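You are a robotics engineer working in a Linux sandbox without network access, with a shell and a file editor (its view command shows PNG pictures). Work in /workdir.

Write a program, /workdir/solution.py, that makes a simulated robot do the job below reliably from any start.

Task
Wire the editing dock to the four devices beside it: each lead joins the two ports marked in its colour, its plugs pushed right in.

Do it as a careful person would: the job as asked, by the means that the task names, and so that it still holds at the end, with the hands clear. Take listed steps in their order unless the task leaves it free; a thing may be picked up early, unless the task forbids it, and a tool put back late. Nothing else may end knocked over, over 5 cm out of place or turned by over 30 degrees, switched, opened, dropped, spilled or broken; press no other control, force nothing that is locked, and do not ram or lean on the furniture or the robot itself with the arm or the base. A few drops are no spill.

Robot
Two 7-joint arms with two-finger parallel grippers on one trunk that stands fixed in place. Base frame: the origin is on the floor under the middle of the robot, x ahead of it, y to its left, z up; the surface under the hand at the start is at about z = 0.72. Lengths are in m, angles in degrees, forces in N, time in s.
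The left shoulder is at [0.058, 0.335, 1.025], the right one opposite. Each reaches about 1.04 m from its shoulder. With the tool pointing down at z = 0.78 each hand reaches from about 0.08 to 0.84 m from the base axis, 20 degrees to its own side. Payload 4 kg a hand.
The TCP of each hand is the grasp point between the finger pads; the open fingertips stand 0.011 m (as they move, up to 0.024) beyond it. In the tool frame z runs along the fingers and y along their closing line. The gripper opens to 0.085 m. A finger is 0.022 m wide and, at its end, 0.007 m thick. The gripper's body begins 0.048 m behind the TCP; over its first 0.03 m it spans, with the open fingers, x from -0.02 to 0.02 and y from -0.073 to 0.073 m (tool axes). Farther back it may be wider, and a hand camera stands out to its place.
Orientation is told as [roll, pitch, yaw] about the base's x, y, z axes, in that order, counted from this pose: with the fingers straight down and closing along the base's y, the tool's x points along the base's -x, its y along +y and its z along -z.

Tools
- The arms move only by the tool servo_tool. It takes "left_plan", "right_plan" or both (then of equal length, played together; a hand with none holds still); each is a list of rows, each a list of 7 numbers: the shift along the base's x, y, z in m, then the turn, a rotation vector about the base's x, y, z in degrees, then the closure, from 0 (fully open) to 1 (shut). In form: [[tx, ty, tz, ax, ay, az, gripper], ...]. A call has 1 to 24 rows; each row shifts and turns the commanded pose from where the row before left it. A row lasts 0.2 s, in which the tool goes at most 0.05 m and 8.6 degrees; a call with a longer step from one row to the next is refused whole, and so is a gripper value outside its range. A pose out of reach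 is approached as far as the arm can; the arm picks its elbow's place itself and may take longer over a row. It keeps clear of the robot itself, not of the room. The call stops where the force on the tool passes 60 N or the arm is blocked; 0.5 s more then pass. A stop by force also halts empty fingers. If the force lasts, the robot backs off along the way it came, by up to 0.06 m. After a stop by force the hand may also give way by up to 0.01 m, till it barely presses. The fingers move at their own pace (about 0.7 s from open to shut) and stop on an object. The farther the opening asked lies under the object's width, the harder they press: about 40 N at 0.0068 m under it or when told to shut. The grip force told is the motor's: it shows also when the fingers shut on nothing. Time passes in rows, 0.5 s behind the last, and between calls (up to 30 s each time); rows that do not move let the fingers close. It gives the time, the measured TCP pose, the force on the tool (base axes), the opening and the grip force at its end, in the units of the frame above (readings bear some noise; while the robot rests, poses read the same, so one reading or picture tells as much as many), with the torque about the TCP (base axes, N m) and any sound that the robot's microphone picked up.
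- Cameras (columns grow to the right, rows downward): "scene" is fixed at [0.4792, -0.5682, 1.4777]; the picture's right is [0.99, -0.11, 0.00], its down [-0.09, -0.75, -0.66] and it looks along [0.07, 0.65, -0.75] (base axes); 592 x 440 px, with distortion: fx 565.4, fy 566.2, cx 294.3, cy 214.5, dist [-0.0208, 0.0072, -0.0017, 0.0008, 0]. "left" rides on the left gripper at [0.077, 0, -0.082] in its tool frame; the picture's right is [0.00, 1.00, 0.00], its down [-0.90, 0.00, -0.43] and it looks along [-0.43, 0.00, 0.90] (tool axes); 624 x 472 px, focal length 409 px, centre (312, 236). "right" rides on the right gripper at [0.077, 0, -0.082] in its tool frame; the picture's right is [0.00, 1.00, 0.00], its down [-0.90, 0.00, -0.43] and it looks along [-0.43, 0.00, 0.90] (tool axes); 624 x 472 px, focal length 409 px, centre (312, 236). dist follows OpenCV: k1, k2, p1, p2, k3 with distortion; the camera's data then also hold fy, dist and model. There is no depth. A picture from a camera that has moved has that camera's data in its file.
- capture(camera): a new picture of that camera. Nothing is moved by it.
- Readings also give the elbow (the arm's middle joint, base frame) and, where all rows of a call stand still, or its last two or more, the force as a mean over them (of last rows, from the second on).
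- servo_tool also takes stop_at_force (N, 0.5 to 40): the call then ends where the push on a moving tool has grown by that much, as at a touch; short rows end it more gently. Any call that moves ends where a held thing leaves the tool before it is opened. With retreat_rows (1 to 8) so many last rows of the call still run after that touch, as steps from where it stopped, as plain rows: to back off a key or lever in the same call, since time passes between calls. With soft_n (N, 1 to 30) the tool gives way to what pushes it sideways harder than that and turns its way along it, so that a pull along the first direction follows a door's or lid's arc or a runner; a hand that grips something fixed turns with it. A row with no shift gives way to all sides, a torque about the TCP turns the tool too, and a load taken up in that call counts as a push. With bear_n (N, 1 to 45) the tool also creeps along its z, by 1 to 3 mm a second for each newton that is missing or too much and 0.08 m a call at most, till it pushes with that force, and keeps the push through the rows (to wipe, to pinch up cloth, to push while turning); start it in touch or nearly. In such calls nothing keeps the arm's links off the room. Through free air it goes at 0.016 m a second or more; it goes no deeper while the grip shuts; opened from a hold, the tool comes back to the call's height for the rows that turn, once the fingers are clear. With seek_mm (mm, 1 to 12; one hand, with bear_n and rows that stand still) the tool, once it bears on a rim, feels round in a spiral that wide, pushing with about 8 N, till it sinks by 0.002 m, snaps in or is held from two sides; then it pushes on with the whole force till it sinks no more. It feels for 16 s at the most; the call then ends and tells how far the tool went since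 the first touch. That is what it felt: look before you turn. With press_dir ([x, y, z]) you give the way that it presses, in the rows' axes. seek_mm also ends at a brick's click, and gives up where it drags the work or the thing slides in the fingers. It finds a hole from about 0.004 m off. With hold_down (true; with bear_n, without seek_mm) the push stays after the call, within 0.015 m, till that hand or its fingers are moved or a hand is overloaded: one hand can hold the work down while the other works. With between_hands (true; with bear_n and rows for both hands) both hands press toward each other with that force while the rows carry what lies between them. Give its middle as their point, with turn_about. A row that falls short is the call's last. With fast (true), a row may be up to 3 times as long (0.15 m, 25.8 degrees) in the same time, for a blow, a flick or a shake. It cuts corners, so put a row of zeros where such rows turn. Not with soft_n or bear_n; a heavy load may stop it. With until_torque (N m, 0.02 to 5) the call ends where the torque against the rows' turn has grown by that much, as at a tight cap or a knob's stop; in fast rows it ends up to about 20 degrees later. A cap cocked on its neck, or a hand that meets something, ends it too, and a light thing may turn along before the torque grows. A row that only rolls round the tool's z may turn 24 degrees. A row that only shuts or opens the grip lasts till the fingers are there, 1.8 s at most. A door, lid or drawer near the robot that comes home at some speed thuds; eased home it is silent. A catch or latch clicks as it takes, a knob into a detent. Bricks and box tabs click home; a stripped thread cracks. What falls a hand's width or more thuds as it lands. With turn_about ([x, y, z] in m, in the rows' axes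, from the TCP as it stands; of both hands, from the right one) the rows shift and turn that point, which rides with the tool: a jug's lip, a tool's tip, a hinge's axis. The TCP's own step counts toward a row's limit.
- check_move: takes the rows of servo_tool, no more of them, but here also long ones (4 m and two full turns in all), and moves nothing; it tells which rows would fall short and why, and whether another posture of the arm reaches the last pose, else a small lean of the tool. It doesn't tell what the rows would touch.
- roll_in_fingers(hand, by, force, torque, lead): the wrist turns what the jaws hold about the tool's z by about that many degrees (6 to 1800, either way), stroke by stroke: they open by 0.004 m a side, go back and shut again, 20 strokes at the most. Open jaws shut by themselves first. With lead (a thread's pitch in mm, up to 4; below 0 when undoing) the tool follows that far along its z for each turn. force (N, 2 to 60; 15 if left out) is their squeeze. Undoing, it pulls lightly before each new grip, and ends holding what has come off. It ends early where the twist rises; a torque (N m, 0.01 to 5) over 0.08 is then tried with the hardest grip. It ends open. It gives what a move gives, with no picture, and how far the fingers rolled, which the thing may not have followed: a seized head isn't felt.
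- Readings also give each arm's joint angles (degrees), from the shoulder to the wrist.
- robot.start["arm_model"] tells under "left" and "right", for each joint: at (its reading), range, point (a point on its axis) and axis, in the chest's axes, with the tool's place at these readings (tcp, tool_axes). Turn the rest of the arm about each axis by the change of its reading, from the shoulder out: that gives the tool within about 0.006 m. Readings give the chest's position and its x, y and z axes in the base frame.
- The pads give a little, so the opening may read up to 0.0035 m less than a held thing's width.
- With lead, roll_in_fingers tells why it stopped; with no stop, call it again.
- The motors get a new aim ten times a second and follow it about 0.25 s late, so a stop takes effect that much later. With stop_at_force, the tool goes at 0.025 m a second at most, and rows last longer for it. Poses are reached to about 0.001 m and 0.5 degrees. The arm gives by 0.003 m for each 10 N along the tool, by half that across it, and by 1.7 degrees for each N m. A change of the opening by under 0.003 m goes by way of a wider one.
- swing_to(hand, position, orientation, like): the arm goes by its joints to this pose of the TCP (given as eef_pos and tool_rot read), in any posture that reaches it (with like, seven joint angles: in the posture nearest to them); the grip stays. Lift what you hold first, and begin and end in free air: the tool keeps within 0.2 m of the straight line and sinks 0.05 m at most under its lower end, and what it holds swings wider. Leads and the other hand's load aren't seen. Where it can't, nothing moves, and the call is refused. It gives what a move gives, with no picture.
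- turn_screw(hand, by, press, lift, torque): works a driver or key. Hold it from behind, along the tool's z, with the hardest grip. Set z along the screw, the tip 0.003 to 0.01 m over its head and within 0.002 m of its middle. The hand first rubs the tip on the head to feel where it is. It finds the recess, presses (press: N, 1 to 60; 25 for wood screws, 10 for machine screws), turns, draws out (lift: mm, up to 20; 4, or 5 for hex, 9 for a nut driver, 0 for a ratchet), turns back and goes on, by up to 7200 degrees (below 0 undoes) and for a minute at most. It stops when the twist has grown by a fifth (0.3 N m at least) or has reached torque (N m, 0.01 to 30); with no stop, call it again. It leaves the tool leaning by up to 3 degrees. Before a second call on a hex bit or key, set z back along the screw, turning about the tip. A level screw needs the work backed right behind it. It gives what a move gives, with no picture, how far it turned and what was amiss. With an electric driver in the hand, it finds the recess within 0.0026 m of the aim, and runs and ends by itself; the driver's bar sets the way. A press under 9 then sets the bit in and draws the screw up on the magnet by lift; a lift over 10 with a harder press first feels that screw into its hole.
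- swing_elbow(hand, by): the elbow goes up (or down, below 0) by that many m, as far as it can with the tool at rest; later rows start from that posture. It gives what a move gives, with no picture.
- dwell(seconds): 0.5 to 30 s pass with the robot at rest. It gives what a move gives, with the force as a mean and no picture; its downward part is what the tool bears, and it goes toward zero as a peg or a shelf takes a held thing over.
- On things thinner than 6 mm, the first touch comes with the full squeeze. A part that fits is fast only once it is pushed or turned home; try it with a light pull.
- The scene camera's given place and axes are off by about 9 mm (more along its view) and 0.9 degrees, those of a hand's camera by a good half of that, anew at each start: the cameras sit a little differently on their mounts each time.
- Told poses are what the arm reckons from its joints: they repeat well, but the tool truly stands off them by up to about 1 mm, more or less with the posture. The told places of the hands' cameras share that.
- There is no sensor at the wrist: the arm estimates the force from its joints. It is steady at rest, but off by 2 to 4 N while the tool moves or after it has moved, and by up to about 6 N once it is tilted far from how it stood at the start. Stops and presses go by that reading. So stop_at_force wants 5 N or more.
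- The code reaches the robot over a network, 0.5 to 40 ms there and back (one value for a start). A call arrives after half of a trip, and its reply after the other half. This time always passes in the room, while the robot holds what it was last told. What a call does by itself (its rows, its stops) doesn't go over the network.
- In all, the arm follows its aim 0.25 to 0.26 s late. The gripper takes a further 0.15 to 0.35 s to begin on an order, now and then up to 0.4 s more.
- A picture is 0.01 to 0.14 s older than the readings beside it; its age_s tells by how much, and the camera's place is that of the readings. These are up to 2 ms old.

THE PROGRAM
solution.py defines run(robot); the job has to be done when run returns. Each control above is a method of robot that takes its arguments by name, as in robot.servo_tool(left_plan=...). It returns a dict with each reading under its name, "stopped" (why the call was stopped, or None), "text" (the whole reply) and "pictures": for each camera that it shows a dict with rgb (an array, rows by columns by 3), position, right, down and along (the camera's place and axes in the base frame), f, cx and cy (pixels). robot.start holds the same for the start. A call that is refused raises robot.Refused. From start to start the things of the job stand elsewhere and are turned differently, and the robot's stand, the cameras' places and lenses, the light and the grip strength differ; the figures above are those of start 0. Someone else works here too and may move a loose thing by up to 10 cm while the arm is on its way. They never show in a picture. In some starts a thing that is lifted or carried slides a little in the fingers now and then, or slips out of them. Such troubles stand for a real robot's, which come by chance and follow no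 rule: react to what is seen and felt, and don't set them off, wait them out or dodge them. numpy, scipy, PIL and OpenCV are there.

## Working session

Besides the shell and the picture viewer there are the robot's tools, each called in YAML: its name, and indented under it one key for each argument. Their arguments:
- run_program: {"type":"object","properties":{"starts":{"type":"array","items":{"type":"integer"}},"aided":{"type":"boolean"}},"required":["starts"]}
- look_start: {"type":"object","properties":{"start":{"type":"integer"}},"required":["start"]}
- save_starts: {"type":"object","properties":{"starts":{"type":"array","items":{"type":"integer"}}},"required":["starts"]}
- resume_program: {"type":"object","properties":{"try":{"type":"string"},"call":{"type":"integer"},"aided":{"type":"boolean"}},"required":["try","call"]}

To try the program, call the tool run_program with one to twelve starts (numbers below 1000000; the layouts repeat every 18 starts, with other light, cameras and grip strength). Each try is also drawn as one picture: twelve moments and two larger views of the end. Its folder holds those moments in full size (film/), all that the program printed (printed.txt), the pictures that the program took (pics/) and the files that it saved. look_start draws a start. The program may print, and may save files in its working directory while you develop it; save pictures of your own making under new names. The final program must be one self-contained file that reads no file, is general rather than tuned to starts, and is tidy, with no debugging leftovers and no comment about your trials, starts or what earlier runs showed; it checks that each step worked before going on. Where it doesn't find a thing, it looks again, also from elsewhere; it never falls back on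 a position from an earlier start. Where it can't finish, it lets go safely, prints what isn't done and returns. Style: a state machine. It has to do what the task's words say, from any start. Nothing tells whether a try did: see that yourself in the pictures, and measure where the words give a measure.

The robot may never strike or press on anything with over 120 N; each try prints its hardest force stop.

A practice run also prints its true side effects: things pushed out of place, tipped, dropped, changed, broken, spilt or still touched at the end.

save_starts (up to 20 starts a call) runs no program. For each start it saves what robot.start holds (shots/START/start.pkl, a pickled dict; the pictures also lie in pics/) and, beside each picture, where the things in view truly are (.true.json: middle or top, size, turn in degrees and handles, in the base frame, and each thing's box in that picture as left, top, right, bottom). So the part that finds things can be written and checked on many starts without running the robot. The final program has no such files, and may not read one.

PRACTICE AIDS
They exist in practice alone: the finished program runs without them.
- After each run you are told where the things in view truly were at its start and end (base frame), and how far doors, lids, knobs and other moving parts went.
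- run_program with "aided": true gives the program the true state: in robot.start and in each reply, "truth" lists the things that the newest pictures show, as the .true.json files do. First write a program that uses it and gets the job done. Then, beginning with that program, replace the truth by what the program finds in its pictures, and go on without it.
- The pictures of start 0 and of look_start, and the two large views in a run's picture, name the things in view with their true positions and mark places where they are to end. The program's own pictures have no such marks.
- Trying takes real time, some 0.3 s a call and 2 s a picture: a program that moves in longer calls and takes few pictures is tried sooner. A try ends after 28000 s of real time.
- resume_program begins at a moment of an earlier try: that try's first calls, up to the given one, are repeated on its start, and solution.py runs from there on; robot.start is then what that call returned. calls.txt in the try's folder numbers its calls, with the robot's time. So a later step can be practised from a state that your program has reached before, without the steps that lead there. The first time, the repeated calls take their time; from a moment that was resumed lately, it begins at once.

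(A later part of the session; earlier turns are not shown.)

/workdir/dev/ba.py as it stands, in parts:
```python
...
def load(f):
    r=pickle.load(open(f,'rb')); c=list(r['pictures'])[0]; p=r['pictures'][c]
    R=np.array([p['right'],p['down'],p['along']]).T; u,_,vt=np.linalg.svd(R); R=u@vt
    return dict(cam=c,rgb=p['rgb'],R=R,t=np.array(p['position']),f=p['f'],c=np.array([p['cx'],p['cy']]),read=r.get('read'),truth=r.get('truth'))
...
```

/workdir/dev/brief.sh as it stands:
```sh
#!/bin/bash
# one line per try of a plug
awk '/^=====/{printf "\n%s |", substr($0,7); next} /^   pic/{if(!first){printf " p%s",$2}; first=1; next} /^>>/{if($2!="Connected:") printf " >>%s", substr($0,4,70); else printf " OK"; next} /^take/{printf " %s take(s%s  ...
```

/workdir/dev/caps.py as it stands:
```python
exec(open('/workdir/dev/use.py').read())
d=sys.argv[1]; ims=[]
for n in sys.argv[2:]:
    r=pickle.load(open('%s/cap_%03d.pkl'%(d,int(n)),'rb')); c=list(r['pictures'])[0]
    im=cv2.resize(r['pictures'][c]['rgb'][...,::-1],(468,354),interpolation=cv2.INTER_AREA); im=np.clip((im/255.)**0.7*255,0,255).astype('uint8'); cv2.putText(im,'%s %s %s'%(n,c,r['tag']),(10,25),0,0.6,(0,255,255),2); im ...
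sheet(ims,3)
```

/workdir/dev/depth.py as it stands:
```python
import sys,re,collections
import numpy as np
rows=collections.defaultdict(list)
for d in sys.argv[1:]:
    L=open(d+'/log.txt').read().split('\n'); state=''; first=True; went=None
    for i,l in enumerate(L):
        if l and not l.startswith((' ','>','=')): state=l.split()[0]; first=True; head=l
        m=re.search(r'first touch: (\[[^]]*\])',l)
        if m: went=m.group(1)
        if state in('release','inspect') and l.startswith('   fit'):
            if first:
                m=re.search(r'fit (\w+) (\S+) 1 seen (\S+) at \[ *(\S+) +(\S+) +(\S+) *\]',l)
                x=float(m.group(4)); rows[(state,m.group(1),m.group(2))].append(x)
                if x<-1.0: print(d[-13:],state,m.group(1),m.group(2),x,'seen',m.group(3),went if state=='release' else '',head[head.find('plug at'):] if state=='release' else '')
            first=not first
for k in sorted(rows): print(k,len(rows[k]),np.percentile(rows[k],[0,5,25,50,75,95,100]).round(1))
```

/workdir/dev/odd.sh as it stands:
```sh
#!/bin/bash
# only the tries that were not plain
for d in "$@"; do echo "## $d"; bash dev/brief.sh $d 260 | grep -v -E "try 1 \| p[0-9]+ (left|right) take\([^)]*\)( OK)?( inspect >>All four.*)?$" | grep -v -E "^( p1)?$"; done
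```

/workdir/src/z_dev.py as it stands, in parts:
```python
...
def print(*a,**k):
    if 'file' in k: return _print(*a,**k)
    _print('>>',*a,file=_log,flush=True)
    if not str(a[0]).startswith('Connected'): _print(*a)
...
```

run_program:
  starts: [8010,8012,8013,8014,8015,8016,8017,8018,8019,8020,8021,8022]

```text
start 8010: the program ran to its end; ended at 453 s after 314 calls; force stops 0; side effects: none; picture: runs/052_start8010/film.png
truly, at the start (base frame, m): red lead middle [0.64, 0.059, 0.733]; red plug middle [0.652, -0.162, 0.736], turned -177.0 degrees; red plug middle [0.628, 0.277, 0.735], turned 3.0 degrees; blue lead middle [0.568, 0.055, 0.733]; blue plug middle [0.58, -0.165, 0.736], turned -177.0 degrees; blue plug middle [0.556, 0.273, 0.735], turned 3.0 degrees; white lead middle [0.679, 0.0, 0.734]; white plug middle [0.667, 0.218, 0.736], turned 3.0 degrees; white plug middle [0.691, -0.219, 0.736], turned -177.0 degrees; yellow lead middle [0.607, -0.004, 0.734]; yellow plug middle [0.595, 0.218, 0.737], turned 3.0 degrees; yellow plug middle [0.62, -0.226, 0.737], turned -177.0 degrees; dock board middle [0.684, 0.03, 0.788], turned -87.0 degrees
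truly, at the end (base frame, m): red lead middle [0.592, 0.205, 0.747]; red plug middle [0.704, 0.101, 0.763], turned -87.0 degrees; red plug middle [0.693, 0.306, 0.762], turned -87.0 degrees; blue lead middle [0.591, 0.122, 0.746]; blue plug middle [0.707, 0.055, 0.763], turned -87.0 degrees; blue plug middle [0.699, 0.199, 0.763], turned -87.0 degrees; white lead middle [0.6, -0.064, 0.746]; white plug middle [0.708, 0.008, 0.763], turned -87.0 degrees; white plug middle [0.717, -0.14, 0.763], turned -87.0 degrees; yellow lead middle [0.612, -0.148, 0.746]; yellow plug middle [0.715, -0.039, 0.763], turned -87.0 degrees; yellow plug middle [0.727, -0.251, 0.763], turned -87.0 degrees
All four leads are connected.

start 8012: the program ran to its end; ended at 456 s after 319 calls; force stops 0; side effects: none; picture: runs/052_start8012/film.png
truly, at the start (base frame, m): red lead middle [0.643, -0.02, 0.733]; red plug middle [0.643, -0.241, 0.736], turned -180.0 degrees; red plug middle [0.643, 0.198, 0.735], turned 0.0 degrees; blue lead middle [0.571, -0.02, 0.733]; blue plug middle [0.571, -0.241, 0.736], turned -180.0 degrees; blue plug middle [0.571, 0.198, 0.735], turned 0.0 degrees; white lead middle [0.679, -0.081, 0.734]; white plug middle [0.679, 0.137, 0.736], turned 0.0 degrees; white plug middle [0.679, -0.3, 0.736], turned -180.0 degrees; yellow lead middle [0.607, -0.081, 0.734]; yellow plug middle [0.607, 0.141, 0.737], turned 0.0 degrees; yellow plug middle [0.607, -0.304, 0.737], turned -180.0 degrees; dock board middle [0.685, -0.051, 0.788], turned -90.0 degrees
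truly, at the end (base frame, m): red lead middle [0.603, 0.128, 0.747]; red plug middle [0.709, 0.019, 0.763], turned -90.0 degrees; blue lead middle [0.597, 0.045, 0.746]; blue plug middle [0.709, -0.028, 0.763], turned -90.0 degrees; blue plug middle [0.709, 0.117, 0.763], turned -90.0 degrees; white lead middle [0.597, -0.14, 0.746]; white plug middle [0.708, -0.075, 0.763], turned -90.0 degrees; white plug middle [0.709, -0.223, 0.763], turned -90.0 degrees; yellow lead middle [0.604, -0.225, 0.747]; yellow plug middle [0.713, -0.122, 0.763], turned -90.0 degrees; yellow plug middle [0.713, -0.334, 0.763], turned -90.0 degrees
All four leads are connected.

start 8013: the program ran to its end; ended at 1431 s after 986 calls; force stops 0; side effects: none; picture: runs/052_start8013/film.png
truly, at the start (base frame, m): red lead middle [0.634, 0.065, 0.733]; red plug middle [0.644, -0.155, 0.736], turned -177.0 degrees; red plug middle [0.624, 0.283, 0.735], turned 3.0 degrees; blue lead middle [0.562, 0.062, 0.733]; blue plug middle [0.572, -0.158, 0.736], turned -177.0 degrees; blue plug middle [0.552, 0.28, 0.735], turned 3.0 degrees; white lead middle [0.672, 0.006, 0.734]; white plug middle [0.663, 0.224, 0.736], turned 3.0 degrees; white plug middle [0.682, -0.212, 0.736], turned -177.0 degrees; yellow lead middle [0.601, 0.003, 0.734]; yellow plug middle [0.59, 0.225, 0.737], turned 3.0 degrees; yellow plug middle [0.611, -0.219, 0.737], turned -177.0 degrees; dock board middle [0.677, 0.036, 0.788], turned -87.0 degrees
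truly, at the end (base frame, m): red lead middle [0.589, 0.209, 0.744]; red plug middle [0.699, 0.108, 0.763], turned -87.0 degrees; blue lead middle [0.518, -0.024, 0.722]; blue plug middle [0.531, -0.244, 0.725], turned -176.0 degrees; white lead middle [0.527, -0.103, 0.694]; white plug middle [0.463, -0.085, 0.522], turned 34.0 degrees; white plug middle [0.708, -0.133, 0.763], turned -92.0 degrees; yellow lead middle [0.604, -0.14, 0.751]; yellow plug middle [0.708, -0.033, 0.763], turned -87.0 degrees; yellow plug middle [0.717, -0.245, 0.763], turned -87.0 degrees
carry: stopped in row 14 (left hand): the held thing left the tool; the commanded pose is now the measured one
The fingers missed the plug for the backup unit.
The fingers missed the plug for the backup unit.
The fingers missed the plug for the backup unit.
The fingers missed the plug for the backup unit.
carry: stopped in row 8 (right hand): the held thing left the tool; the commanded pose is now the measured one
The fingers missed the plug for the dock (blue).
The fingers missed the plug for the dock (blue).
The fingers missed the plug for the dock (blue).
The fingers missed the plug for the dock (blue).
The fingers missed the plug for the card reader.
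The fingers missed the plug for the backup unit.
aim: stopped in row 10 (left hand): the held thing left the tool; the commanded pose is now the measured one
The fingers missed the plug for the dock (blue).
The fingers missed the plug for the dock (blue).
The fingers missed the plug for the dock (blue).
The plug has come loose from the dock (white).
No free plug was seen for the dock (white).
No free plug was seen for the dock (white).
No free plug was seen for the dock (white).
No free plug was seen for the dock (white).
No free plug was seen for the dock (white).
No free plug was seen for the dock (white).
No free plug was seen for the dock (white).
Not done: no plug in the card reader, dock (blue), dock (white).

start 8014: the program ran to its end; ended at 446 s after 318 calls; force stops 0; side effects: none; picture: runs/052_start8014/film.png
truly, at the start (base frame, m): red lead middle [0.646, 0.086, 0.733]; red plug middle [0.636, -0.134, 0.736], turned 177.0 degrees; red plug middle [0.656, 0.304, 0.735], turned -3.0 degrees; blue lead middle [0.574, 0.09, 0.733]; blue plug middle [0.564, -0.131, 0.736], turned 177.0 degrees; blue plug middle [0.584, 0.308, 0.735], turned -3.0 degrees; white lead middle [0.679, 0.024, 0.734]; white plug middle [0.689, 0.242, 0.736], turned -3.0 degrees; white plug middle [0.669, -0.195, 0.736], turned 177.0 degrees; yellow lead middle [0.607, 0.027, 0.734]; yellow plug middle [0.617, 0.249, 0.737], turned -3.0 degrees; yellow plug middle [0.597, -0.195, 0.737], turned 177.0 degrees
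truly, at the end (base frame, m): red lead middle [0.613, 0.237, 0.747]; red plug middle [0.714, 0.123, 0.763], turned -93.0 degrees; red plug middle [0.723, 0.327, 0.762], turned -93.0 degrees; blue lead middle [0.603, 0.154, 0.745]; blue plug middle [0.712, 0.076, 0.763], turned -93.0 degrees; blue plug middle [0.718, 0.22, 0.762], turned -93.0 degrees; white lead middle [0.594, -0.033, 0.746]; white plug middle [0.709, 0.029, 0.763], turned -93.0 degrees; white plug middle [0.702, -0.119, 0.763], turned -93.0 degrees; yellow lead middle [0.597, -0.116, 0.747]; yellow plug middle [0.711, -0.019, 0.763], turned -93.0 degrees; yellow plug middle [0.701, -0.231, 0.763], turned -93.0 degrees
All four leads are connected.

start 8015: the program ran to its end; ended at 419 s after 289 calls; force stops 0; side effects: none; picture: runs/052_start8015/film.png
truly, at the start (base frame, m): red lead middle [0.427, 0.453, 0.733]; red plug middle [0.584, 0.298, 0.736], turned -135.0 degrees; red plug middle [0.273, 0.607, 0.735], turned 45.0 degrees; blue lead middle [0.377, 0.402, 0.733]; blue plug middle [0.533, 0.247, 0.736], turned -135.0 degrees; blue plug middle [0.222, 0.556, 0.735], turned 45.0 degrees; white lead middle [0.496, 0.436, 0.734]; white plug middle [0.341, 0.59, 0.736], turned 45.0 degrees; white plug middle [0.651, 0.282, 0.736], turned -135.0 degrees; yellow lead middle [0.445, 0.385, 0.734]; yellow plug middle [0.287, 0.542, 0.737], turned 45.0 degrees; yellow plug middle [0.603, 0.228, 0.737], turned -135.0 degrees; dock board middle [0.479, 0.461, 0.788], turned -45.0 degrees
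truly, at the end (base frame, m): red lead middle [0.294, 0.531, 0.747]; red plug middle [0.446, 0.528, 0.763], turned -45.0 degrees; red plug middle [0.301, 0.672, 0.763], turned -46.0 degrees; blue lead middle [0.349, 0.466, 0.745]; blue plug middle [0.48, 0.495, 0.762], turned -45.0 degrees; blue plug middle [0.377, 0.597, 0.762], turned -45.0 degrees; white lead middle [0.481, 0.335, 0.746]; white plug middle [0.512, 0.461, 0.763], turned -45.0 degrees; white plug middle [0.618, 0.357, 0.763], turned -45.0 degrees; yellow lead middle [0.545, 0.282, 0.747]; yellow plug middle [0.548, 0.431, 0.763], turned -45.0 degrees; yellow plug middle [0.699, 0.282, 0.763], turned -45.0 degrees; dock board middle [0.479, 0.461, 0.788], turned -45.0 degrees
All four leads are connected.

start 8016: the program ran to its end; ended at 445 s after 315 calls; force stops 0; side effects: none; picture: runs/052_start8016/film.png
truly, at the start (base frame, m): red lead middle [0.627, -0.002, 0.733]; red plug middle [0.636, -0.223, 0.736], turned -178.0 degrees; red plug middle [0.618, 0.216, 0.735], turned 2.0 degrees; blue lead middle [0.555, -0.005, 0.733]; blue plug middle [0.564, -0.226, 0.736], turned -178.0 degrees; blue plug middle [0.547, 0.213, 0.735], turned 2.0 degrees; white lead middle [0.666, -0.062, 0.734]; white plug middle [0.657, 0.156, 0.736], turned 2.0 degrees; white plug middle [0.674, -0.28, 0.736], turned -178.0 degrees; yellow lead middle [0.594, -0.065, 0.734]; yellow plug middle [0.585, 0.158, 0.737], turned 2.0 degrees; yellow plug middle [0.602, -0.287, 0.737], turned -178.0 degrees; dock board middle [0.67, -0.032, 0.788], turned -88.0 degrees
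truly, at the end (base frame, m): red lead middle [0.582, 0.145, 0.748]; red plug middle [0.692, 0.04, 0.763], turned -88.0 degrees; red plug middle [0.684, 0.244, 0.763], turned -88.0 degrees; blue lead middle [0.579, 0.062, 0.745]; blue plug middle [0.694, -0.007, 0.762], turned -88.0 degrees; blue plug middle [0.688, 0.138, 0.763], turned -88.0 degrees; white lead middle [0.586, -0.124, 0.746]; white plug middle [0.695, -0.054, 0.763], turned -88.0 degrees; white plug middle [0.701, -0.202, 0.762], turned -88.0 degrees; yellow lead middle [0.596, -0.209, 0.746]; yellow plug middle [0.701, -0.101, 0.763], turned -88.0 degrees; yellow plug middle [0.709, -0.313, 0.763], turned -88.0 degrees
All four leads are connected.

start 8017: the program ran to its end; ended at 450 s after 316 calls; force stops 0; side effects: none; picture: runs/052_start8017/film.png
truly, at the start (base frame, m): red lead middle [0.644, 0.058, 0.733]; red plug middle [0.635, -0.162, 0.736], turned 178.0 degrees; red plug middle [0.654, 0.276, 0.735], turned -2.0 degrees; blue lead middle [0.573, 0.061, 0.733]; blue plug middle [0.563, -0.159, 0.736], turned 178.0 degrees; blue plug middle [0.582, 0.279, 0.735], turned -2.0 degrees; white lead middle [0.678, -0.004, 0.734]; white plug middle [0.687, 0.214, 0.736], turned -2.0 degrees; white plug middle [0.669, -0.222, 0.736], turned 178.0 degrees; yellow lead middle [0.606, -0.001, 0.734]; yellow plug middle [0.615, 0.221, 0.737], turned -2.0 degrees; yellow plug middle [0.597, -0.223, 0.737], turned 178.0 degrees; dock board middle [0.685, 0.026, 0.788], turned -92.0 degrees
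truly, at the end (base frame, m): red lead middle [0.611, 0.209, 0.747]; red plug middle [0.712, 0.095, 0.762], turned -93.0 degrees; red plug middle [0.721, 0.3, 0.762], turned -92.0 degrees; blue lead middle [0.601, 0.125, 0.745]; blue plug middle [0.711, 0.048, 0.763], turned -92.0 degrees; blue plug middle [0.716, 0.193, 0.762], turned -92.0 degrees; white lead middle [0.593, -0.061, 0.746]; white plug middle [0.708, 0.001, 0.763], turned -92.0 degrees; white plug middle [0.701, -0.147, 0.763], turned -92.0 degrees; yellow lead middle [0.597, -0.144, 0.747]; yellow plug middle [0.71, -0.046, 0.763], turned -92.0 degrees; yellow plug middle [0.701, -0.258, 0.763], turned -92.0 degrees
All four leads are connected.

start 8018: the program ran to its end; ended at 431 s after 316 calls; force stops 0; side effects: none; picture: runs/052_start8018/film.png
truly, at the start (base frame, m): red lead middle [0.631, -0.015, 0.733]; red plug middle [0.636, -0.236, 0.736], turned -179.0 degrees; red plug middle [0.626, 0.203, 0.735], turned 1.0 degrees; blue lead middle [0.559, -0.017, 0.733]; blue plug middle [0.564, -0.237, 0.736], turned -179.0 degrees; blue plug middle [0.554, 0.201, 0.735], turned 1.0 degrees; white lead middle [0.668, -0.075, 0.734]; white plug middle [0.663, 0.143, 0.736], turned 1.0 degrees; white plug middle [0.673, -0.294, 0.736], turned -179.0 degrees; yellow lead middle [0.596, -0.077, 0.734]; yellow plug middle [0.591, 0.146, 0.737], turned 1.0 degrees; yellow plug middle [0.601, -0.299, 0.737], turned -179.0 degrees; dock board middle [0.674, -0.045, 0.788], turned -89.0 degrees
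truly, at the end (base frame, m): red lead middle [0.588, 0.133, 0.747]; red plug middle [0.696, 0.026, 0.763], turned -89.0 degrees; red plug middle [0.692, 0.23, 0.762], turned -89.0 degrees; blue lead middle [0.583, 0.05, 0.746]; blue plug middle [0.698, -0.021, 0.763], turned -89.0 degrees; blue plug middle [0.694, 0.123, 0.763], turned -89.0 degrees; white lead middle [0.587, -0.137, 0.746]; white plug middle [0.697, -0.068, 0.763], turned -89.0 degrees; white plug middle [0.701, -0.217, 0.763], turned -89.0 degrees; yellow lead middle [0.596, -0.221, 0.747]; yellow plug middle [0.703, -0.115, 0.763], turned -89.0 degrees; yellow plug middle [0.707, -0.327, 0.763], turned -89.0 degrees
All four leads are connected.

start 8019: the program ran to its end; ended at 434 s after 318 calls; force stops 0; side effects: none; picture: runs/052_start8019/film.png
truly, at the start (base frame, m): red lead middle [0.641, 0.004, 0.733]; red plug middle [0.638, -0.216, 0.736], turned 179.0 degrees; red plug middle [0.643, 0.222, 0.735], turned -1.0 degrees; blue lead middle [0.569, 0.005, 0.733]; blue plug middle [0.566, -0.216, 0.736], turned 179.0 degrees; blue plug middle [0.571, 0.223, 0.735], turned -1.0 degrees; white lead middle [0.676, -0.057, 0.734]; white plug middle [0.678, 0.161, 0.736], turned -1.0 degrees; white plug middle [0.674, -0.276, 0.736], turned 179.0 degrees; yellow lead middle [0.604, -0.056, 0.734]; yellow plug middle [0.606, 0.166, 0.737], turned -1.0 degrees; yellow plug middle [0.602, -0.279, 0.737], turned 179.0 degrees; dock board middle [0.682, -0.027, 0.788], turned -91.0 degrees
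truly, at the end (base frame, m): red lead middle [0.602, 0.153, 0.747]; red plug middle [0.707, 0.043, 0.763], turned -91.0 degrees; red plug middle [0.709, 0.247, 0.763], turned -91.0 degrees; blue lead middle [0.595, 0.07, 0.746]; blue plug middle [0.707, -0.004, 0.763], turned -90.0 degrees; blue plug middle [0.708, 0.141, 0.763], turned -91.0 degrees; white lead middle [0.593, -0.117, 0.746]; white plug middle [0.706, -0.051, 0.763], turned -91.0 degrees; white plug middle [0.704, -0.199, 0.763], turned -91.0 degrees; yellow lead middle [0.6, -0.2, 0.747]; yellow plug middle [0.709, -0.098, 0.763], turned -91.0 degrees; yellow plug middle [0.707, -0.31, 0.763], turned -91.0 degrees
All four leads are connected.

start 8020: the program ran to its end; ended at 473 s after 344 calls; force stops 0; side effects: none; picture: runs/052_start8020/film.png
truly, at the start (base frame, m): red lead middle [0.634, 0.057, 0.733]; red plug middle [0.64, -0.164, 0.736], turned -178.0 degrees; red plug middle [0.629, 0.275, 0.735], turned 1.0 degrees; blue lead middle [0.562, 0.055, 0.733]; blue plug middle [0.568, -0.165, 0.736], turned -178.0 degrees; blue plug middle [0.557, 0.273, 0.735], turned 1.0 degrees; white lead middle [0.672, -0.003, 0.734]; white plug middle [0.666, 0.215, 0.736], turned 2.0 degrees; white plug middle [0.678, -0.222, 0.736], turned -179.0 degrees; yellow lead middle [0.6, -0.005, 0.734]; yellow plug middle [0.594, 0.217, 0.737], turned 2.0 degrees; yellow plug middle [0.606, -0.228, 0.737], turned -178.0 degrees
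truly, at the end (base frame, m): red lead middle [0.591, 0.204, 0.747]; red plug middle [0.7, 0.098, 0.763], turned -89.0 degrees; red plug middle [0.694, 0.302, 0.762], turned -89.0 degrees; blue lead middle [0.587, 0.12, 0.745]; blue plug middle [0.701, 0.051, 0.763], turned -88.0 degrees; blue plug middle [0.697, 0.195, 0.763], turned -88.0 degrees; white lead middle [0.591, -0.066, 0.746]; white plug middle [0.701, 0.004, 0.763], turned -89.0 degrees; white plug middle [0.705, -0.144, 0.763], turned -88.0 degrees; yellow lead middle [0.601, -0.149, 0.747]; yellow plug middle [0.706, -0.043, 0.763], turned -88.0 degrees; yellow plug middle [0.712, -0.255, 0.763], turned -89.0 degrees
The plug is not right in the dock (yellow).
All four leads are connected.

start 8021: the program ran to its end; ended at 460 s after 314 calls; force stops 0; side effects: none; picture: runs/052_start8021/film.png
truly, at the start (base frame, m): red lead middle [0.622, -0.016, 0.733]; red plug middle [0.622, -0.237, 0.736], turned 180.0 degrees; red plug middle [0.623, 0.202, 0.735], turned 0.0 degrees; blue lead middle [0.55, -0.016, 0.733]; blue plug middle [0.55, -0.237, 0.736], turned 180.0 degrees; blue plug middle [0.551, 0.202, 0.735], turned 0.0 degrees; white lead middle [0.658, -0.077, 0.734]; white plug middle [0.659, 0.141, 0.736], turned 0.0 degrees; white plug middle [0.658, -0.296, 0.736], turned 180.0 degrees; yellow lead middle [0.586, -0.077, 0.734]; yellow plug middle [0.587, 0.145, 0.737], turned 0.0 degrees; yellow plug middle [0.586, -0.3, 0.737], turned 180.0 degrees; dock board middle [0.664, -0.047, 0.788], turned -90.0 degrees
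truly, at the end (base frame, m): red lead middle [0.583, 0.132, 0.746]; red plug middle [0.689, 0.023, 0.763], turned -90.0 degrees; red plug middle [0.689, 0.228, 0.762], turned -90.0 degrees; blue lead middle [0.576, 0.049, 0.745]; blue plug middle [0.689, -0.024, 0.763], turned -89.0 degrees; blue plug middle [0.689, 0.12, 0.761], turned -90.0 degrees; white lead middle [0.576, -0.136, 0.746]; white plug middle [0.688, -0.071, 0.763], turned -90.0 degrees; white plug middle [0.688, -0.219, 0.762], turned -90.0 degrees; yellow lead middle [0.583, -0.221, 0.746]; yellow plug middle [0.692, -0.118, 0.763], turned -90.0 degrees; yellow plug middle [0.692, -0.33, 0.763], turned -90.0 degrees
All four leads are connected.

start 8022: the program ran to its end; ended at 447 s after 313 calls; force stops 0; side effects: none; picture: runs/052_start8022/film.png
truly, at the start (base frame, m): red lead middle [0.656, -0.077, 0.733]; red plug middle [0.663, -0.297, 0.736], turned -178.0 degrees; red plug middle [0.649, 0.142, 0.735], turned 2.0 degrees; blue lead middle [0.584, -0.079, 0.733]; blue plug middle [0.591, -0.299, 0.736], turned -178.0 degrees; blue plug middle [0.577, 0.139, 0.735], turned 2.0 degrees; white lead middle [0.694, -0.136, 0.734]; white plug middle [0.687, 0.082, 0.736], turned 2.0 degrees; white plug middle [0.701, -0.355, 0.736], turned -178.0 degrees; yellow lead middle [0.622, -0.139, 0.734]; yellow plug middle [0.615, 0.084, 0.737], turned 2.0 degrees; yellow plug middle [0.629, -0.361, 0.737], turned -178.0 degrees; dock board middle [0.699, -0.106, 0.788], turned -88.0 degrees
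truly, at the end (base frame, m): red lead middle [0.612, 0.071, 0.747]; red plug middle [0.721, -0.035, 0.763], turned -88.0 degrees; red plug middle [0.715, 0.169, 0.762], turned -88.0 degrees; blue lead middle [0.608, -0.013, 0.745]; blue plug middle [0.723, -0.082, 0.762], turned -88.0 degrees; blue plug middle [0.718, 0.062, 0.763], turned -89.0 degrees; white lead middle [0.613, -0.199, 0.746]; white plug middle [0.723, -0.129, 0.763], turned -88.0 degrees; white plug middle [0.728, -0.277, 0.763], turned -88.0 degrees; yellow lead middle [0.624, -0.282, 0.747]; yellow plug middle [0.729, -0.176, 0.763], turned -88.0 degrees; yellow plug middle [0.735, -0.388, 0.763], turned -88.0 degrees
All four leads are connected.
```

```bash
cd /workdir; bash dev/odd.sh runs/052_*; python dev/depth.py runs/052_* | grep -v "^(" ; grep -c rock_home runs/052_*/log.txt | tr '\n' ' '
```

```text
## runs/052_start8010
preview screen try 1 | p21 right take(s0 a-24 t28 r10) rock_home OK
card reader try 1 | p54 left take(s-0 a0 t15 r0) rock_home OK inspect >>All four leads are connected.
## runs/052_start8012
## runs/052_start8013
preview screen try 1 | p21 right take(s-0 a-24 t28 r10) rock_home OK
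backup unit try 1 | p39 left take(s0 a0 t15 r0) >>carry: stopped in row 14 (left hand): the held thing left the tool; th recover
backup unit try 2 | p42 left take(s0 a0 t15 r0) >>The fingers missed the plug for the backup unit.
backup unit try 3 | p48 left take(s0 a0 t15 r0) >>The fingers missed the plug for the backup unit.
backup unit try 4 | p54 left take(s0 a0 t15 r0) >>The fingers missed the plug for the backup unit.
backup unit try 5 | p60 left take(s0 a0 t15 r0) >>The fingers missed the plug for the backup unit.
dock (red) try 1 | p66 left take(s24 a-0 t1 r-0) rock_home OK
dock (blue) try 1 | p73 right take(s0 a0 t15 r0) >>carry: stopped in row 8 (right hand): the held thing left the tool; th recover
dock (blue) try 2 | p76 right take(s0 a0 t15 r0) >>The fingers missed the plug for the dock (blue).
dock (blue) try 3 | p82 right take(s0 a0 t15 r0) >>The fingers missed the plug for the dock (blue).
dock (blue) try 4 | p88 right take(s0 a0 t15 r0) >>The fingers missed the plug for the dock (blue).
dock (blue) try 5 | p94 right take(s0 a0 t15 r0) >>The fingers missed the plug for the dock (blue).
card reader try 1 | p100
card reader try 2 | p105
card reader try 3 | p110 tug
card reader try 4 | p115 left take(s0 a0 t15 r-0) >>The fingers missed the plug for the card reader.
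card reader try 5 | p122
backup unit try 6 | p127 left take(s0 a0 t15 r0) >>The fingers missed the plug for the backup unit.
backup unit try 7 | p130 left take(s0 a0 t15 r0) >>aim: stopped in row 10 (left hand): the held thing left the tool; the  recover
backup unit try 8 | p133 left take(s0 a0 t15 r0) OK
dock (blue) try 6 | p138 right take(s0 a0 t15 r0) >>The fingers missed the plug for the dock (blue).
dock (blue) try 7 | p144 right take(s0 a-0 t15 r0) >>The fingers missed the plug for the dock (blue).
dock (blue) try 8 | p150 right take(s0 a-0 t15 r-0) >>The fingers missed the plug for the dock (blue).
card reader try 6 | p156 tug
card reader try 7 | p161
card reader try 8 | p166 inspect >>The plug has come loose from the dock (white).
dock (white) try 2 | p175 >>No free plug was seen for the dock (white).
dock (white) try 3 | p182 >>No free plug was seen for the dock (white).
dock (white) try 4 | p189 >>No free plug was seen for the dock (white).
dock (white) try 5 | p196 >>No free plug was seen for the dock (white).
dock (white) try 6 | p203 >>No free plug was seen for the dock (white).
dock (white) try 7 | p210 >>No free plug was seen for the dock (white).
dock (white) try 8 | p217 >>No free plug was seen for the dock (white). inspect >>Not done: no plug in the card reader, dock (blue), dock (white).
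## runs/052_start8014
## runs/052_start8015
dock (white) try 1 | p9 left take(s-0 a16 t15 r-10) rock_home OK
preview screen try 1 | p14 left take(s0 a-16 t28 r10) rock_home OK
dock (yellow) try 1 | p27 left take(s-0 a0 t15 r0) rock_home OK
## runs/052_start8016
## runs/052_start8017
dock (white) try 1 | p16 left take(s0 a16 t15 r-10) rock_home OK
## runs/052_start8018
## runs/052_start8019
## runs/052_start8020
preview screen try 1 | p21 right take(s0 a-24 t22 r10) rock_home OK
dock (yellow) try 1 | p34 left take(s-0 a0 t15 r0) >>The plug is not right in the dock (yellow). left take(s0 a-0 t15 r-0) OK
## runs/052_start8021
preview screen try 1 | p21 right take(s0 a-24 t28 r10) rock_home OK
## runs/052_start8022
052_start8013 inspect white HDMI -1.2 seen 0.72  
052_start8013 inspect white HDMI -1.1 seen 0.72  
052_start8020 release yellow RJ45 -2.0 seen 1.00 [0.0076, 0.0003, 0.0012] plug at [-0.7  0.6 -0.9] [0.6 0.8 0.6] stretch 0.664
runs/052_start8010/log.txt:2 runs/052_start8012/log.txt:0 runs/052_start8013/log.txt:2 runs/052_start8014/log.txt:0 runs/052_start8015/log.txt:3 runs/052_start8016/log.txt:0 runs/052_start8017/log.txt:1 runs/052_start8018/log.txt:0 runs/052_start8019/log.txt:0 runs/052_start8020/log.txt:1 runs/052_start8021/log.txt:1 runs/052_start8022/log.txt:0 
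```

```bash
cd /workdir; grep -n -A75 "===== backup unit try 1" runs/052_start8013/log.txt | cut -c1-220; grep -o "bias.*" runs/052_start8013/log.txt | head -1; python dev/caps.py runs/052_start8013 41 42 45 46 47 48 53 65 66
```

```text
141:===== backup unit try 1
142-find_plug left t=273 c=189 
143-   pic 39 left
144-   board 5 rings [-1.2 -0.7  0. ] [ 0. -0.  0.]
145-   fit red USB-C 1 seen 1.00 at [-82.1 259.7   4.2] [90.1 -0.2 -0. ] moved [ 0.7  1.1 -0.3] [ 0.1 -0.2 -0. ] 
146-   fit red USB-A 1 seen 0.76 at [-81.9 259.5   4.2] [89.7  0.1 -0.1] moved [ 0.5  0.9 -0.3] [-0.3  0.1 -0.1] 
147-approach left t=276 c=192 
148-   pic 40 left
149-   pic 41 left
150-   fit red USB-C 2 seen 1.00 at [-83.  259.6   4.7] [90.5 -0.6 -0.2] moved [-0.1  0.8  0.5] [ 0.4 -0.4 -0.2] 
151-take left t=284 c=198 slide 0 aside 0 tilt 15 roll 0 [ -44  -76 -138]
152-carry left t=291 c=203 w 0.0139 held [18.2  0.  -4.8] [  0.  -15.6  -0.1] dev [-0.6 -0.1  0.7] [-0.   0.  -0.1]
153-   call 205 left F [-2.   4.6  1.1] w 0.0 stopped in row 14 (left hand): the held thing left the tool; the commanded pose is now the measured one ['heard: thud']
154->> carry: stopped in row 14 (left hand): the held thing left the tool; the commanded pose is now the measured one
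155-recover left t=295 c=205 
156-let_go left t=295 c=205 w 0.0000 at [-160.7  447.    59.9] [79.2 16.   0.1]
157-next_port left t=299 c=207 
158-===== backup unit try 2
159-find_plug left t=299 c=207 
160-   pic 42 left
161-   board 5 rings [0.  0.3 0. ] [-0. -0.  0.]
162-   fit red USB-C 1 seen 0.17 at [-95.4 -30.1   4.3] [-86.9  -0.8   0.1] moved [-0.9  1.6 -0.2] [ 3.1 -0.8  0.1] 
163-   fit red USB-C 1 seen 0.15 at [-95.3 -30.6   3.8] [-86.8  -1.4  -0.1] moved [-4.4  1.7 -0.7] [ 3.2 -1.4 -0.1] 
164-   fit red USB-C 1 seen 0.22 at [-95.6 -29.5   4.7] [-87.2  -0.2   0.3] moved [2.5 1.4 0.2] [ 2.8 -0.2  0.3] 
165-   fit red USB-A 1 seen 0.65 at [-95.9 -29.1   4.5] [-88.4   0.3   1.2] moved [-1.9  1.1 -0. ] [1.6 0.3 1.2] 
166-   fit red USB-A 1 seen 0.74 at [-95.6 -35.9   4.7] [-88.2   0.1   0.2] moved [0.9 1.4 0.2] [1.8 0.1 0.2] 
167-   fit red USB-C 1 seen 0.33 at [-104.1  409.9    4.3] [81.8  0.5 -0.5] moved [-0.1  2.1 -0.2] [-8.2  0.5 -0.5] 
168-   fit red USB-C 1 seen 0.33 at [-103.3  417.     4.5] [83.2  0.  -0.1] moved [3.  1.3 0. ] [-6.8  0.  -0.1] 
169-   fit red USB-C 1 seen 0.26 at [-105.7  405.1    4.2] [86.8  0.5 -0.5] moved [-0.9  3.7 -0.3] [-3.2  0.5 -0.5] 
170-   fit red USB-A 1 seen 0.24 at [-101.1  411.2    4.6] [99.7 -1.  -0. ] moved [ 1.2 -0.9  0.1] [ 9.7 -1.  -0. ] 
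171-   fit red USB-A 1 seen 0.20 at [-104.   415.7    4.4] [81.8  0.2 -0.1] moved [ 1.7  2.  -0.1] [-8.2  0.2 -0.1] 
172-   fit red USB-A 1 seen 0.35 at [-99.8 405.2   4.5] [97.7 -0.9 -0. ] moved [-0.8 -2.2 -0. ] [ 7.7 -0.9 -0. ] 
173-   pic 43 left
174-   board 5 rings [ 0.7  0.1 -0. ] [ 0. -0.  0.]
175-   fit red USB-C 1 seen 0.24 at [-95.7 -35.3   4.7] [-88.5   0.1  -0.1] moved [-1.7  0.3  0.2] [ 1.5  0.1 -0.1] 
176-   fit red USB-C 1 seen 0.24 at [-95.7 -35.3   4.6] [-88.5   0.2  -0.1] moved [-5.7  0.3  0.1] [ 1.5  0.2 -0.1] 
177-   fit red USB-C 1 seen 0.24 at [-95.7 -35.2   4.7] [-88.5   0.   -0.1] moved [2.2 0.3 0.2] [ 1.5  0.  -0.1] 
178-   fit red USB-A 1 seen 0.94 at [-95.4 -35.3   4.4] [-88.1   0.6   0. ] moved [-1.7  0.6 -0.1] [1.9 0.6 0. ] 
179-   pic 44 right
180-   board 4 rings [0.1 0.3 0. ] [ 0.1 -0.   0. ]
181-   fit red USB-C 1 seen 0.21 at [-95.7 -31.7   5.2] [-88.3   2.1  -0.3] moved [-3.3  0.3  0.7] [ 1.7  2.1 -0.3] 
182-   fit red USB-C 1 seen 0.26 at [-95.7 -32.    5.5] [-88.    2.4  -0.3] moved [-7.   0.3  1. ] [ 2.   2.4 -0.3] 
183-   fit red USB-C 1 seen 0.19 at [-95.6 -31.4   4.8] [-88.5   1.7  -0.3] moved [0.4 0.4 0.3] [ 1.5  1.7 -0.3] 
184-   fit red USB-A 1 seen 0.76 at [-95.5 -34.    5. ] [-87.9   2.4  -0.2] moved [-1.   0.5  0.5] [ 2.1  2.4 -0.2] 
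185-   pic 45 left
186-   board 3 rings [-0.6 -0.4 -0. ] [-0. -0.  0.]
187-   fit red USB-C 1 seen 0.87 at [-109.   427.6    3.7] [94.6 -2.4  0.3] moved [-1.3 -0.6 -0.8] [-2.9 -2.4  0.3] 
188-   fit red USB-A 1 seen 0.80 at [-109.5  427.1    4.1] [96.5 -0.8  0.8] moved [-1.8 -0.1 -0.4] [-1.  -0.8  0.8] 
189-   fit red USB-C 1 seen 0.09 at [-96.2 -30.1   5.2] [-87.6  -0.3   0. ] moved [8.1 0.8 0.7] [ 2.4 -0.3  0. ] 
190-   fit red USB-C 1 seen 0.09 at [-95.9 -31.3   4.7] [-86.9  -1.2  -0.4] moved [5.3 1.1 0.2] [ 3.1 -1.2 -0.4] 
191-   fit red USB-C 1 seen 0.62 at [-99.1 -20.8   4.5] [-87.2   0.6   0.5] moved [ 2.8 -2.1 -0. ] [2.8 0.6 0.5] 
192-   fit red USB-A 1 seen 0.61 at [-96.2 -30.2   5.2] [-87.4  -0.3  -0. ] moved [8.2 0.8 0.7] [ 2.6 -0.3 -0. ] 
193-   fit red USB-A 1 seen 0.74 at [-95.7 -33.6   4.8] [-86.5  -1.5  -0.3] moved [7.6 1.3 0.3] [ 3.5 -1.5 -0.3] 
194-approach left t=322 c=221 
195-   pic 46 left
196-   pic 47 left
197-   fit red USB-C 2 seen 1.00 at [-104.2  433.5   -5.5] [92.4 -7.6 -1.7] moved [ 5.9 -5.3 -8.9] [-2.3 -5.2 -2. ] 
198-take left t=330 c=227 slide 0 aside 0 tilt 15 roll 0 [ -44  -69 -132]
199->> The fingers missed the plug for the backup unit.
200-let_go left t=336 c=231 w 0.0000 at [-103.7  415.5    4.2] [92.  15.   0.1]
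201-next_port left t=339 c=233 
202-===== backup unit try 3
203-find_plug left t=339 c=233 
204-   pic 48 left
205-   board 5 rings [-0.2 -0.2  0. ] [-0. -0.  0.]
206-   fit red USB-C 1 seen 0.17 at [-95.5 -30.    4.2] [-87.1  -0.9   0.1] moved [-1.   1.5 -0.3] [ 2.9 -0.9  0.1] 
207-   fit red USB-C 1 seen 0.17 at [-95.3 -30.6   3.8] [-86.9  -1.5  -0.1] moved [-4.4  1.7 -0.7] [ 3.1 -1.5 -0.1] 
208-   fit red USB-C 1 seen 0.22 at [-95.6 -29.4   4.6] [-87.3  -0.4   0.3] moved [2.4 1.4 0.1] [ 2.7 -0.4  0.3] 
209-   fit red USB-A 1 seen 0.67 at [-95.8 -29.4   4.3] [-88.3  -0.2   1. ] moved [-1.6  1.2 -0.2] [ 1.7 -0.2  1. ] 
210-   fit red USB-A 1 seen 0.67 at [-95.7 -30.    3.9] [-88.2  -0.8   0.8] moved [-5.   1.3 -0.6] [ 1.8 -0.8  0.8] 
211-   fit red USB-A 1 seen 0.65 at [-96.  -28.6   4.9] [-88.7   0.7   1.3] moved [1.6 1.  0.4] [1.3 0.7 1.3] 
212-   fit red USB-C 1 seen 0.35 at [-104.   410.     4.3] [81.8  0.5 -0.5] moved [ 0.   2.  -0.2] [-8.2  0.5 -0.5] 
213-   fit red USB-C 1 seen 0.41 at [-103.   415.3    4.5] [81.   0.3 -0.4] moved [ 1.3  1.  -0. ] [-9.   0.3 -0.4] 
214-   fit red USB-C 1 seen 0.28 at [-105.5  405.3    4.3] [86.2  0.6 -0.5] moved [-0.7  3.5 -0.2] [-3.8  0.6 -0.5] 
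215-   fit red USB-A 1 seen 0.22 at [-101.2  411.2    4.6] [99.9 -1.  -0. ] moved [ 1.2 -0.8  0.1] [ 9.9 -1.  -0. ] 
216-   fit red USB-A 1 seen 0.19 at [-103.7  415.9    4.4] [81.4  0.2 -0.3] moved [ 1.9  1.7 -0.1] [-8.6  0.2 -0.3] 
bias [array([0.9, 0.1, 1.1]), array([ 1. , -0.2, -1.6])]
```

View /workdir/view/a.png

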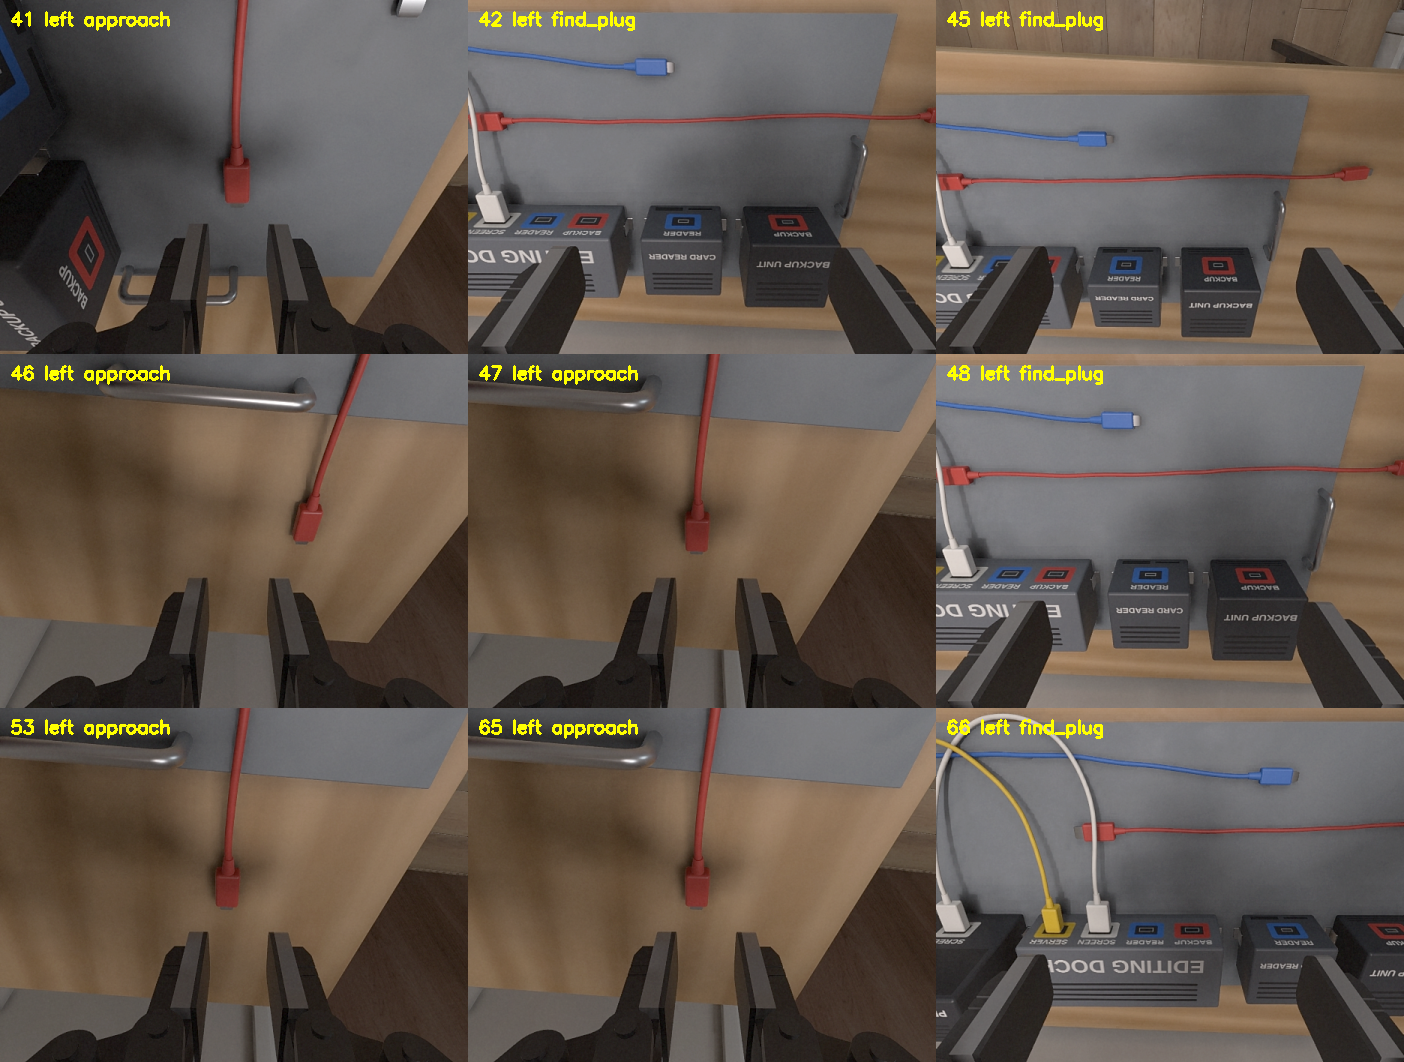

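```bash
cd /workdir; python dev/caps.py runs/052_start8013 73 76 80 81 100 110 114 115 156 160 161 166; python - <<'E'
import json,glob
f=sorted(glob.glob('shots/*/*scene*.true.json')+glob.glob('shots/*/pics/*scene*.true.json')+glob.glob('pics/*scene*.true.json'))
print(f[:2]); t=json.load(open(f[0])); 
for x in (t if isinstance(t,list) else t.get('things',t)):
    if 'board' in str(x.get('name')): print(x)
E
grep -n -E "^(let_go|tug|take|=====)|red USB-C 2|blue USB-. 2" runs/052_start8013/log.txt | sed -n '/dock (blue) try 1/,/backup unit try 6/p' | cut -c1-170
```

```text
['shots/0/pics/000_scene.true.json', 'shots/1/pics/000_scene.true.json']
{'name': 'dock board', 'centre': [0.684, 0.03, 0.788], 'size': [0.7, 0.3, 0.136], 'yaw': -87.0, 'tilt': 0, 'foot_top_z': [0.72, 0.856], 'box': [295, 69, 558, 443]}
377:===== dock (blue) try 1
388:   fit blue USB-A 2 seen 1.00 at [-153.5 -310.4    4.6] [-85.4  -1.9   0.3] moved [-0.2  0.4  0.2] [ 0.1 -0.4  0.4] 
389:take right t=527 c=362 slide 0 aside 0 tilt 15 roll 0 [ -58  -77 -144]
394:let_go right t=536 c=368 w 0.0000 at [-244.3 -204.8   45.9] [-71.5  16.8  -0. ]
396:===== dock (blue) try 2
419:   fit blue USB-A 2 seen 1.00 at [-198.9 -288.3   -5.4] [-88.1  -2.4   0.1] moved [  1.9   2.8 -10.1] [ 0.9 -2.3 -0.4] 
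420:take right t=567 c=390 slide 0 aside 0 tilt 15 roll 0 [ -57  -75 -153]
422:let_go right t=573 c=394 w 0.0000 at [-199.2 -270.4    4.3] [-88.2  14.9   0.4]
424:===== dock (blue) try 3
447:   fit blue USB-A 2 seen 1.00 at [-199.  -287.9   -5. ] [-88.2  -2.5   0.4] moved [ 1.5  2.8 -9.6] [ 0.5 -2.2  0. ] 
448:take right t=604 c=416 slide 0 aside 0 tilt 15 roll 0 [ -56  -74 -153]
450:let_go right t=610 c=420 w 0.0000 at [-199.1 -270.1    3.8] [-87.8  14.8   0.1]
452:===== dock (blue) try 4
475:   fit blue USB-A 2 seen 1.00 at [-199.  -288.    -5.4] [-88.7  -1.9  -1.6] moved [  1.7   2.7 -10.1] [ 0.1 -1.8 -2. ] 
476:take right t=641 c=442 slide 0 aside 0 tilt 15 roll 0 [ -56  -74 -153]
478:let_go right t=647 c=446 w 0.0000 at [-199.8 -269.8    4. ] [-88.8  15.   -0.1]
480:===== dock (blue) try 5
503:   fit blue USB-A 2 seen 1.00 at [-199.1 -288.4   -5.6] [-88.4  -1.8  -0.3] moved [  2.    2.8 -10.2] [ 0.9 -1.5 -0.6] 
504:take right t=678 c=468 slide 0 aside 0 tilt 15 roll 0 [ -55  -74 -153]
506:let_go right t=684 c=472 w 0.0000 at [-199.7 -269.9    4.1] [-88.6  14.5   0.2]
508:===== card reader try 1
525:   fit blue USB-C 2 seen 0.27 at [-199.2 -287.9   -4.8] [-89.5  -8.7  -2.3] moved [ 1.3 -1.8 -9.3] [-0.5 -8.5 -2.2] 
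527:===== card reader try 2
544:   fit blue USB-C 2 seen 0.17 at [-199.5 -286.3   -2.3] [-90.1   2.1  -2.1] moved [-0.2 -2.1 -6.8] [-1.   2.2 -2.1] 
546:===== card reader try 3
563:   fit blue USB-C 2 seen 0.20 at [-199.8 -286.4   -2.3] [-90.4   3.1  -1.3] moved [-0.1 -2.6 -6.8] [-1.6  3.1 -1.4] 
564:tug right t=767 c=527 
566:let_go right t=776 c=533 w 0.0000 at [-199.2 -233.9    1.6] [-88.6  15.5  -0.3]
568:===== card reader try 4
590:   fit blue USB-C 2 seen 0.78 at [-200.5  178.    -4.4] [87.1 -3.4  3.7] moved [ 4.3 -0.6 -8.5] [ 1.1 -2.2  3.9] 
591:take left t=815 c=559 slide 0 aside 0 tilt 15 roll -0 [ -50  -72 -157]
593:let_go left t=821 c=563 w 0.0000 at [-200.5  160.2    6.9] [87.1 14.8 -0.2]
595:===== card reader try 5
612:   fit blue USB-C 2 seen 0.17 at [-199.7 -285.7   -2.1] [-90.4   1.1  -2. ] moved [-1.  -2.1 -6.6] [-1.   1.1 -2. ] 
614:===== backup unit try 6
```

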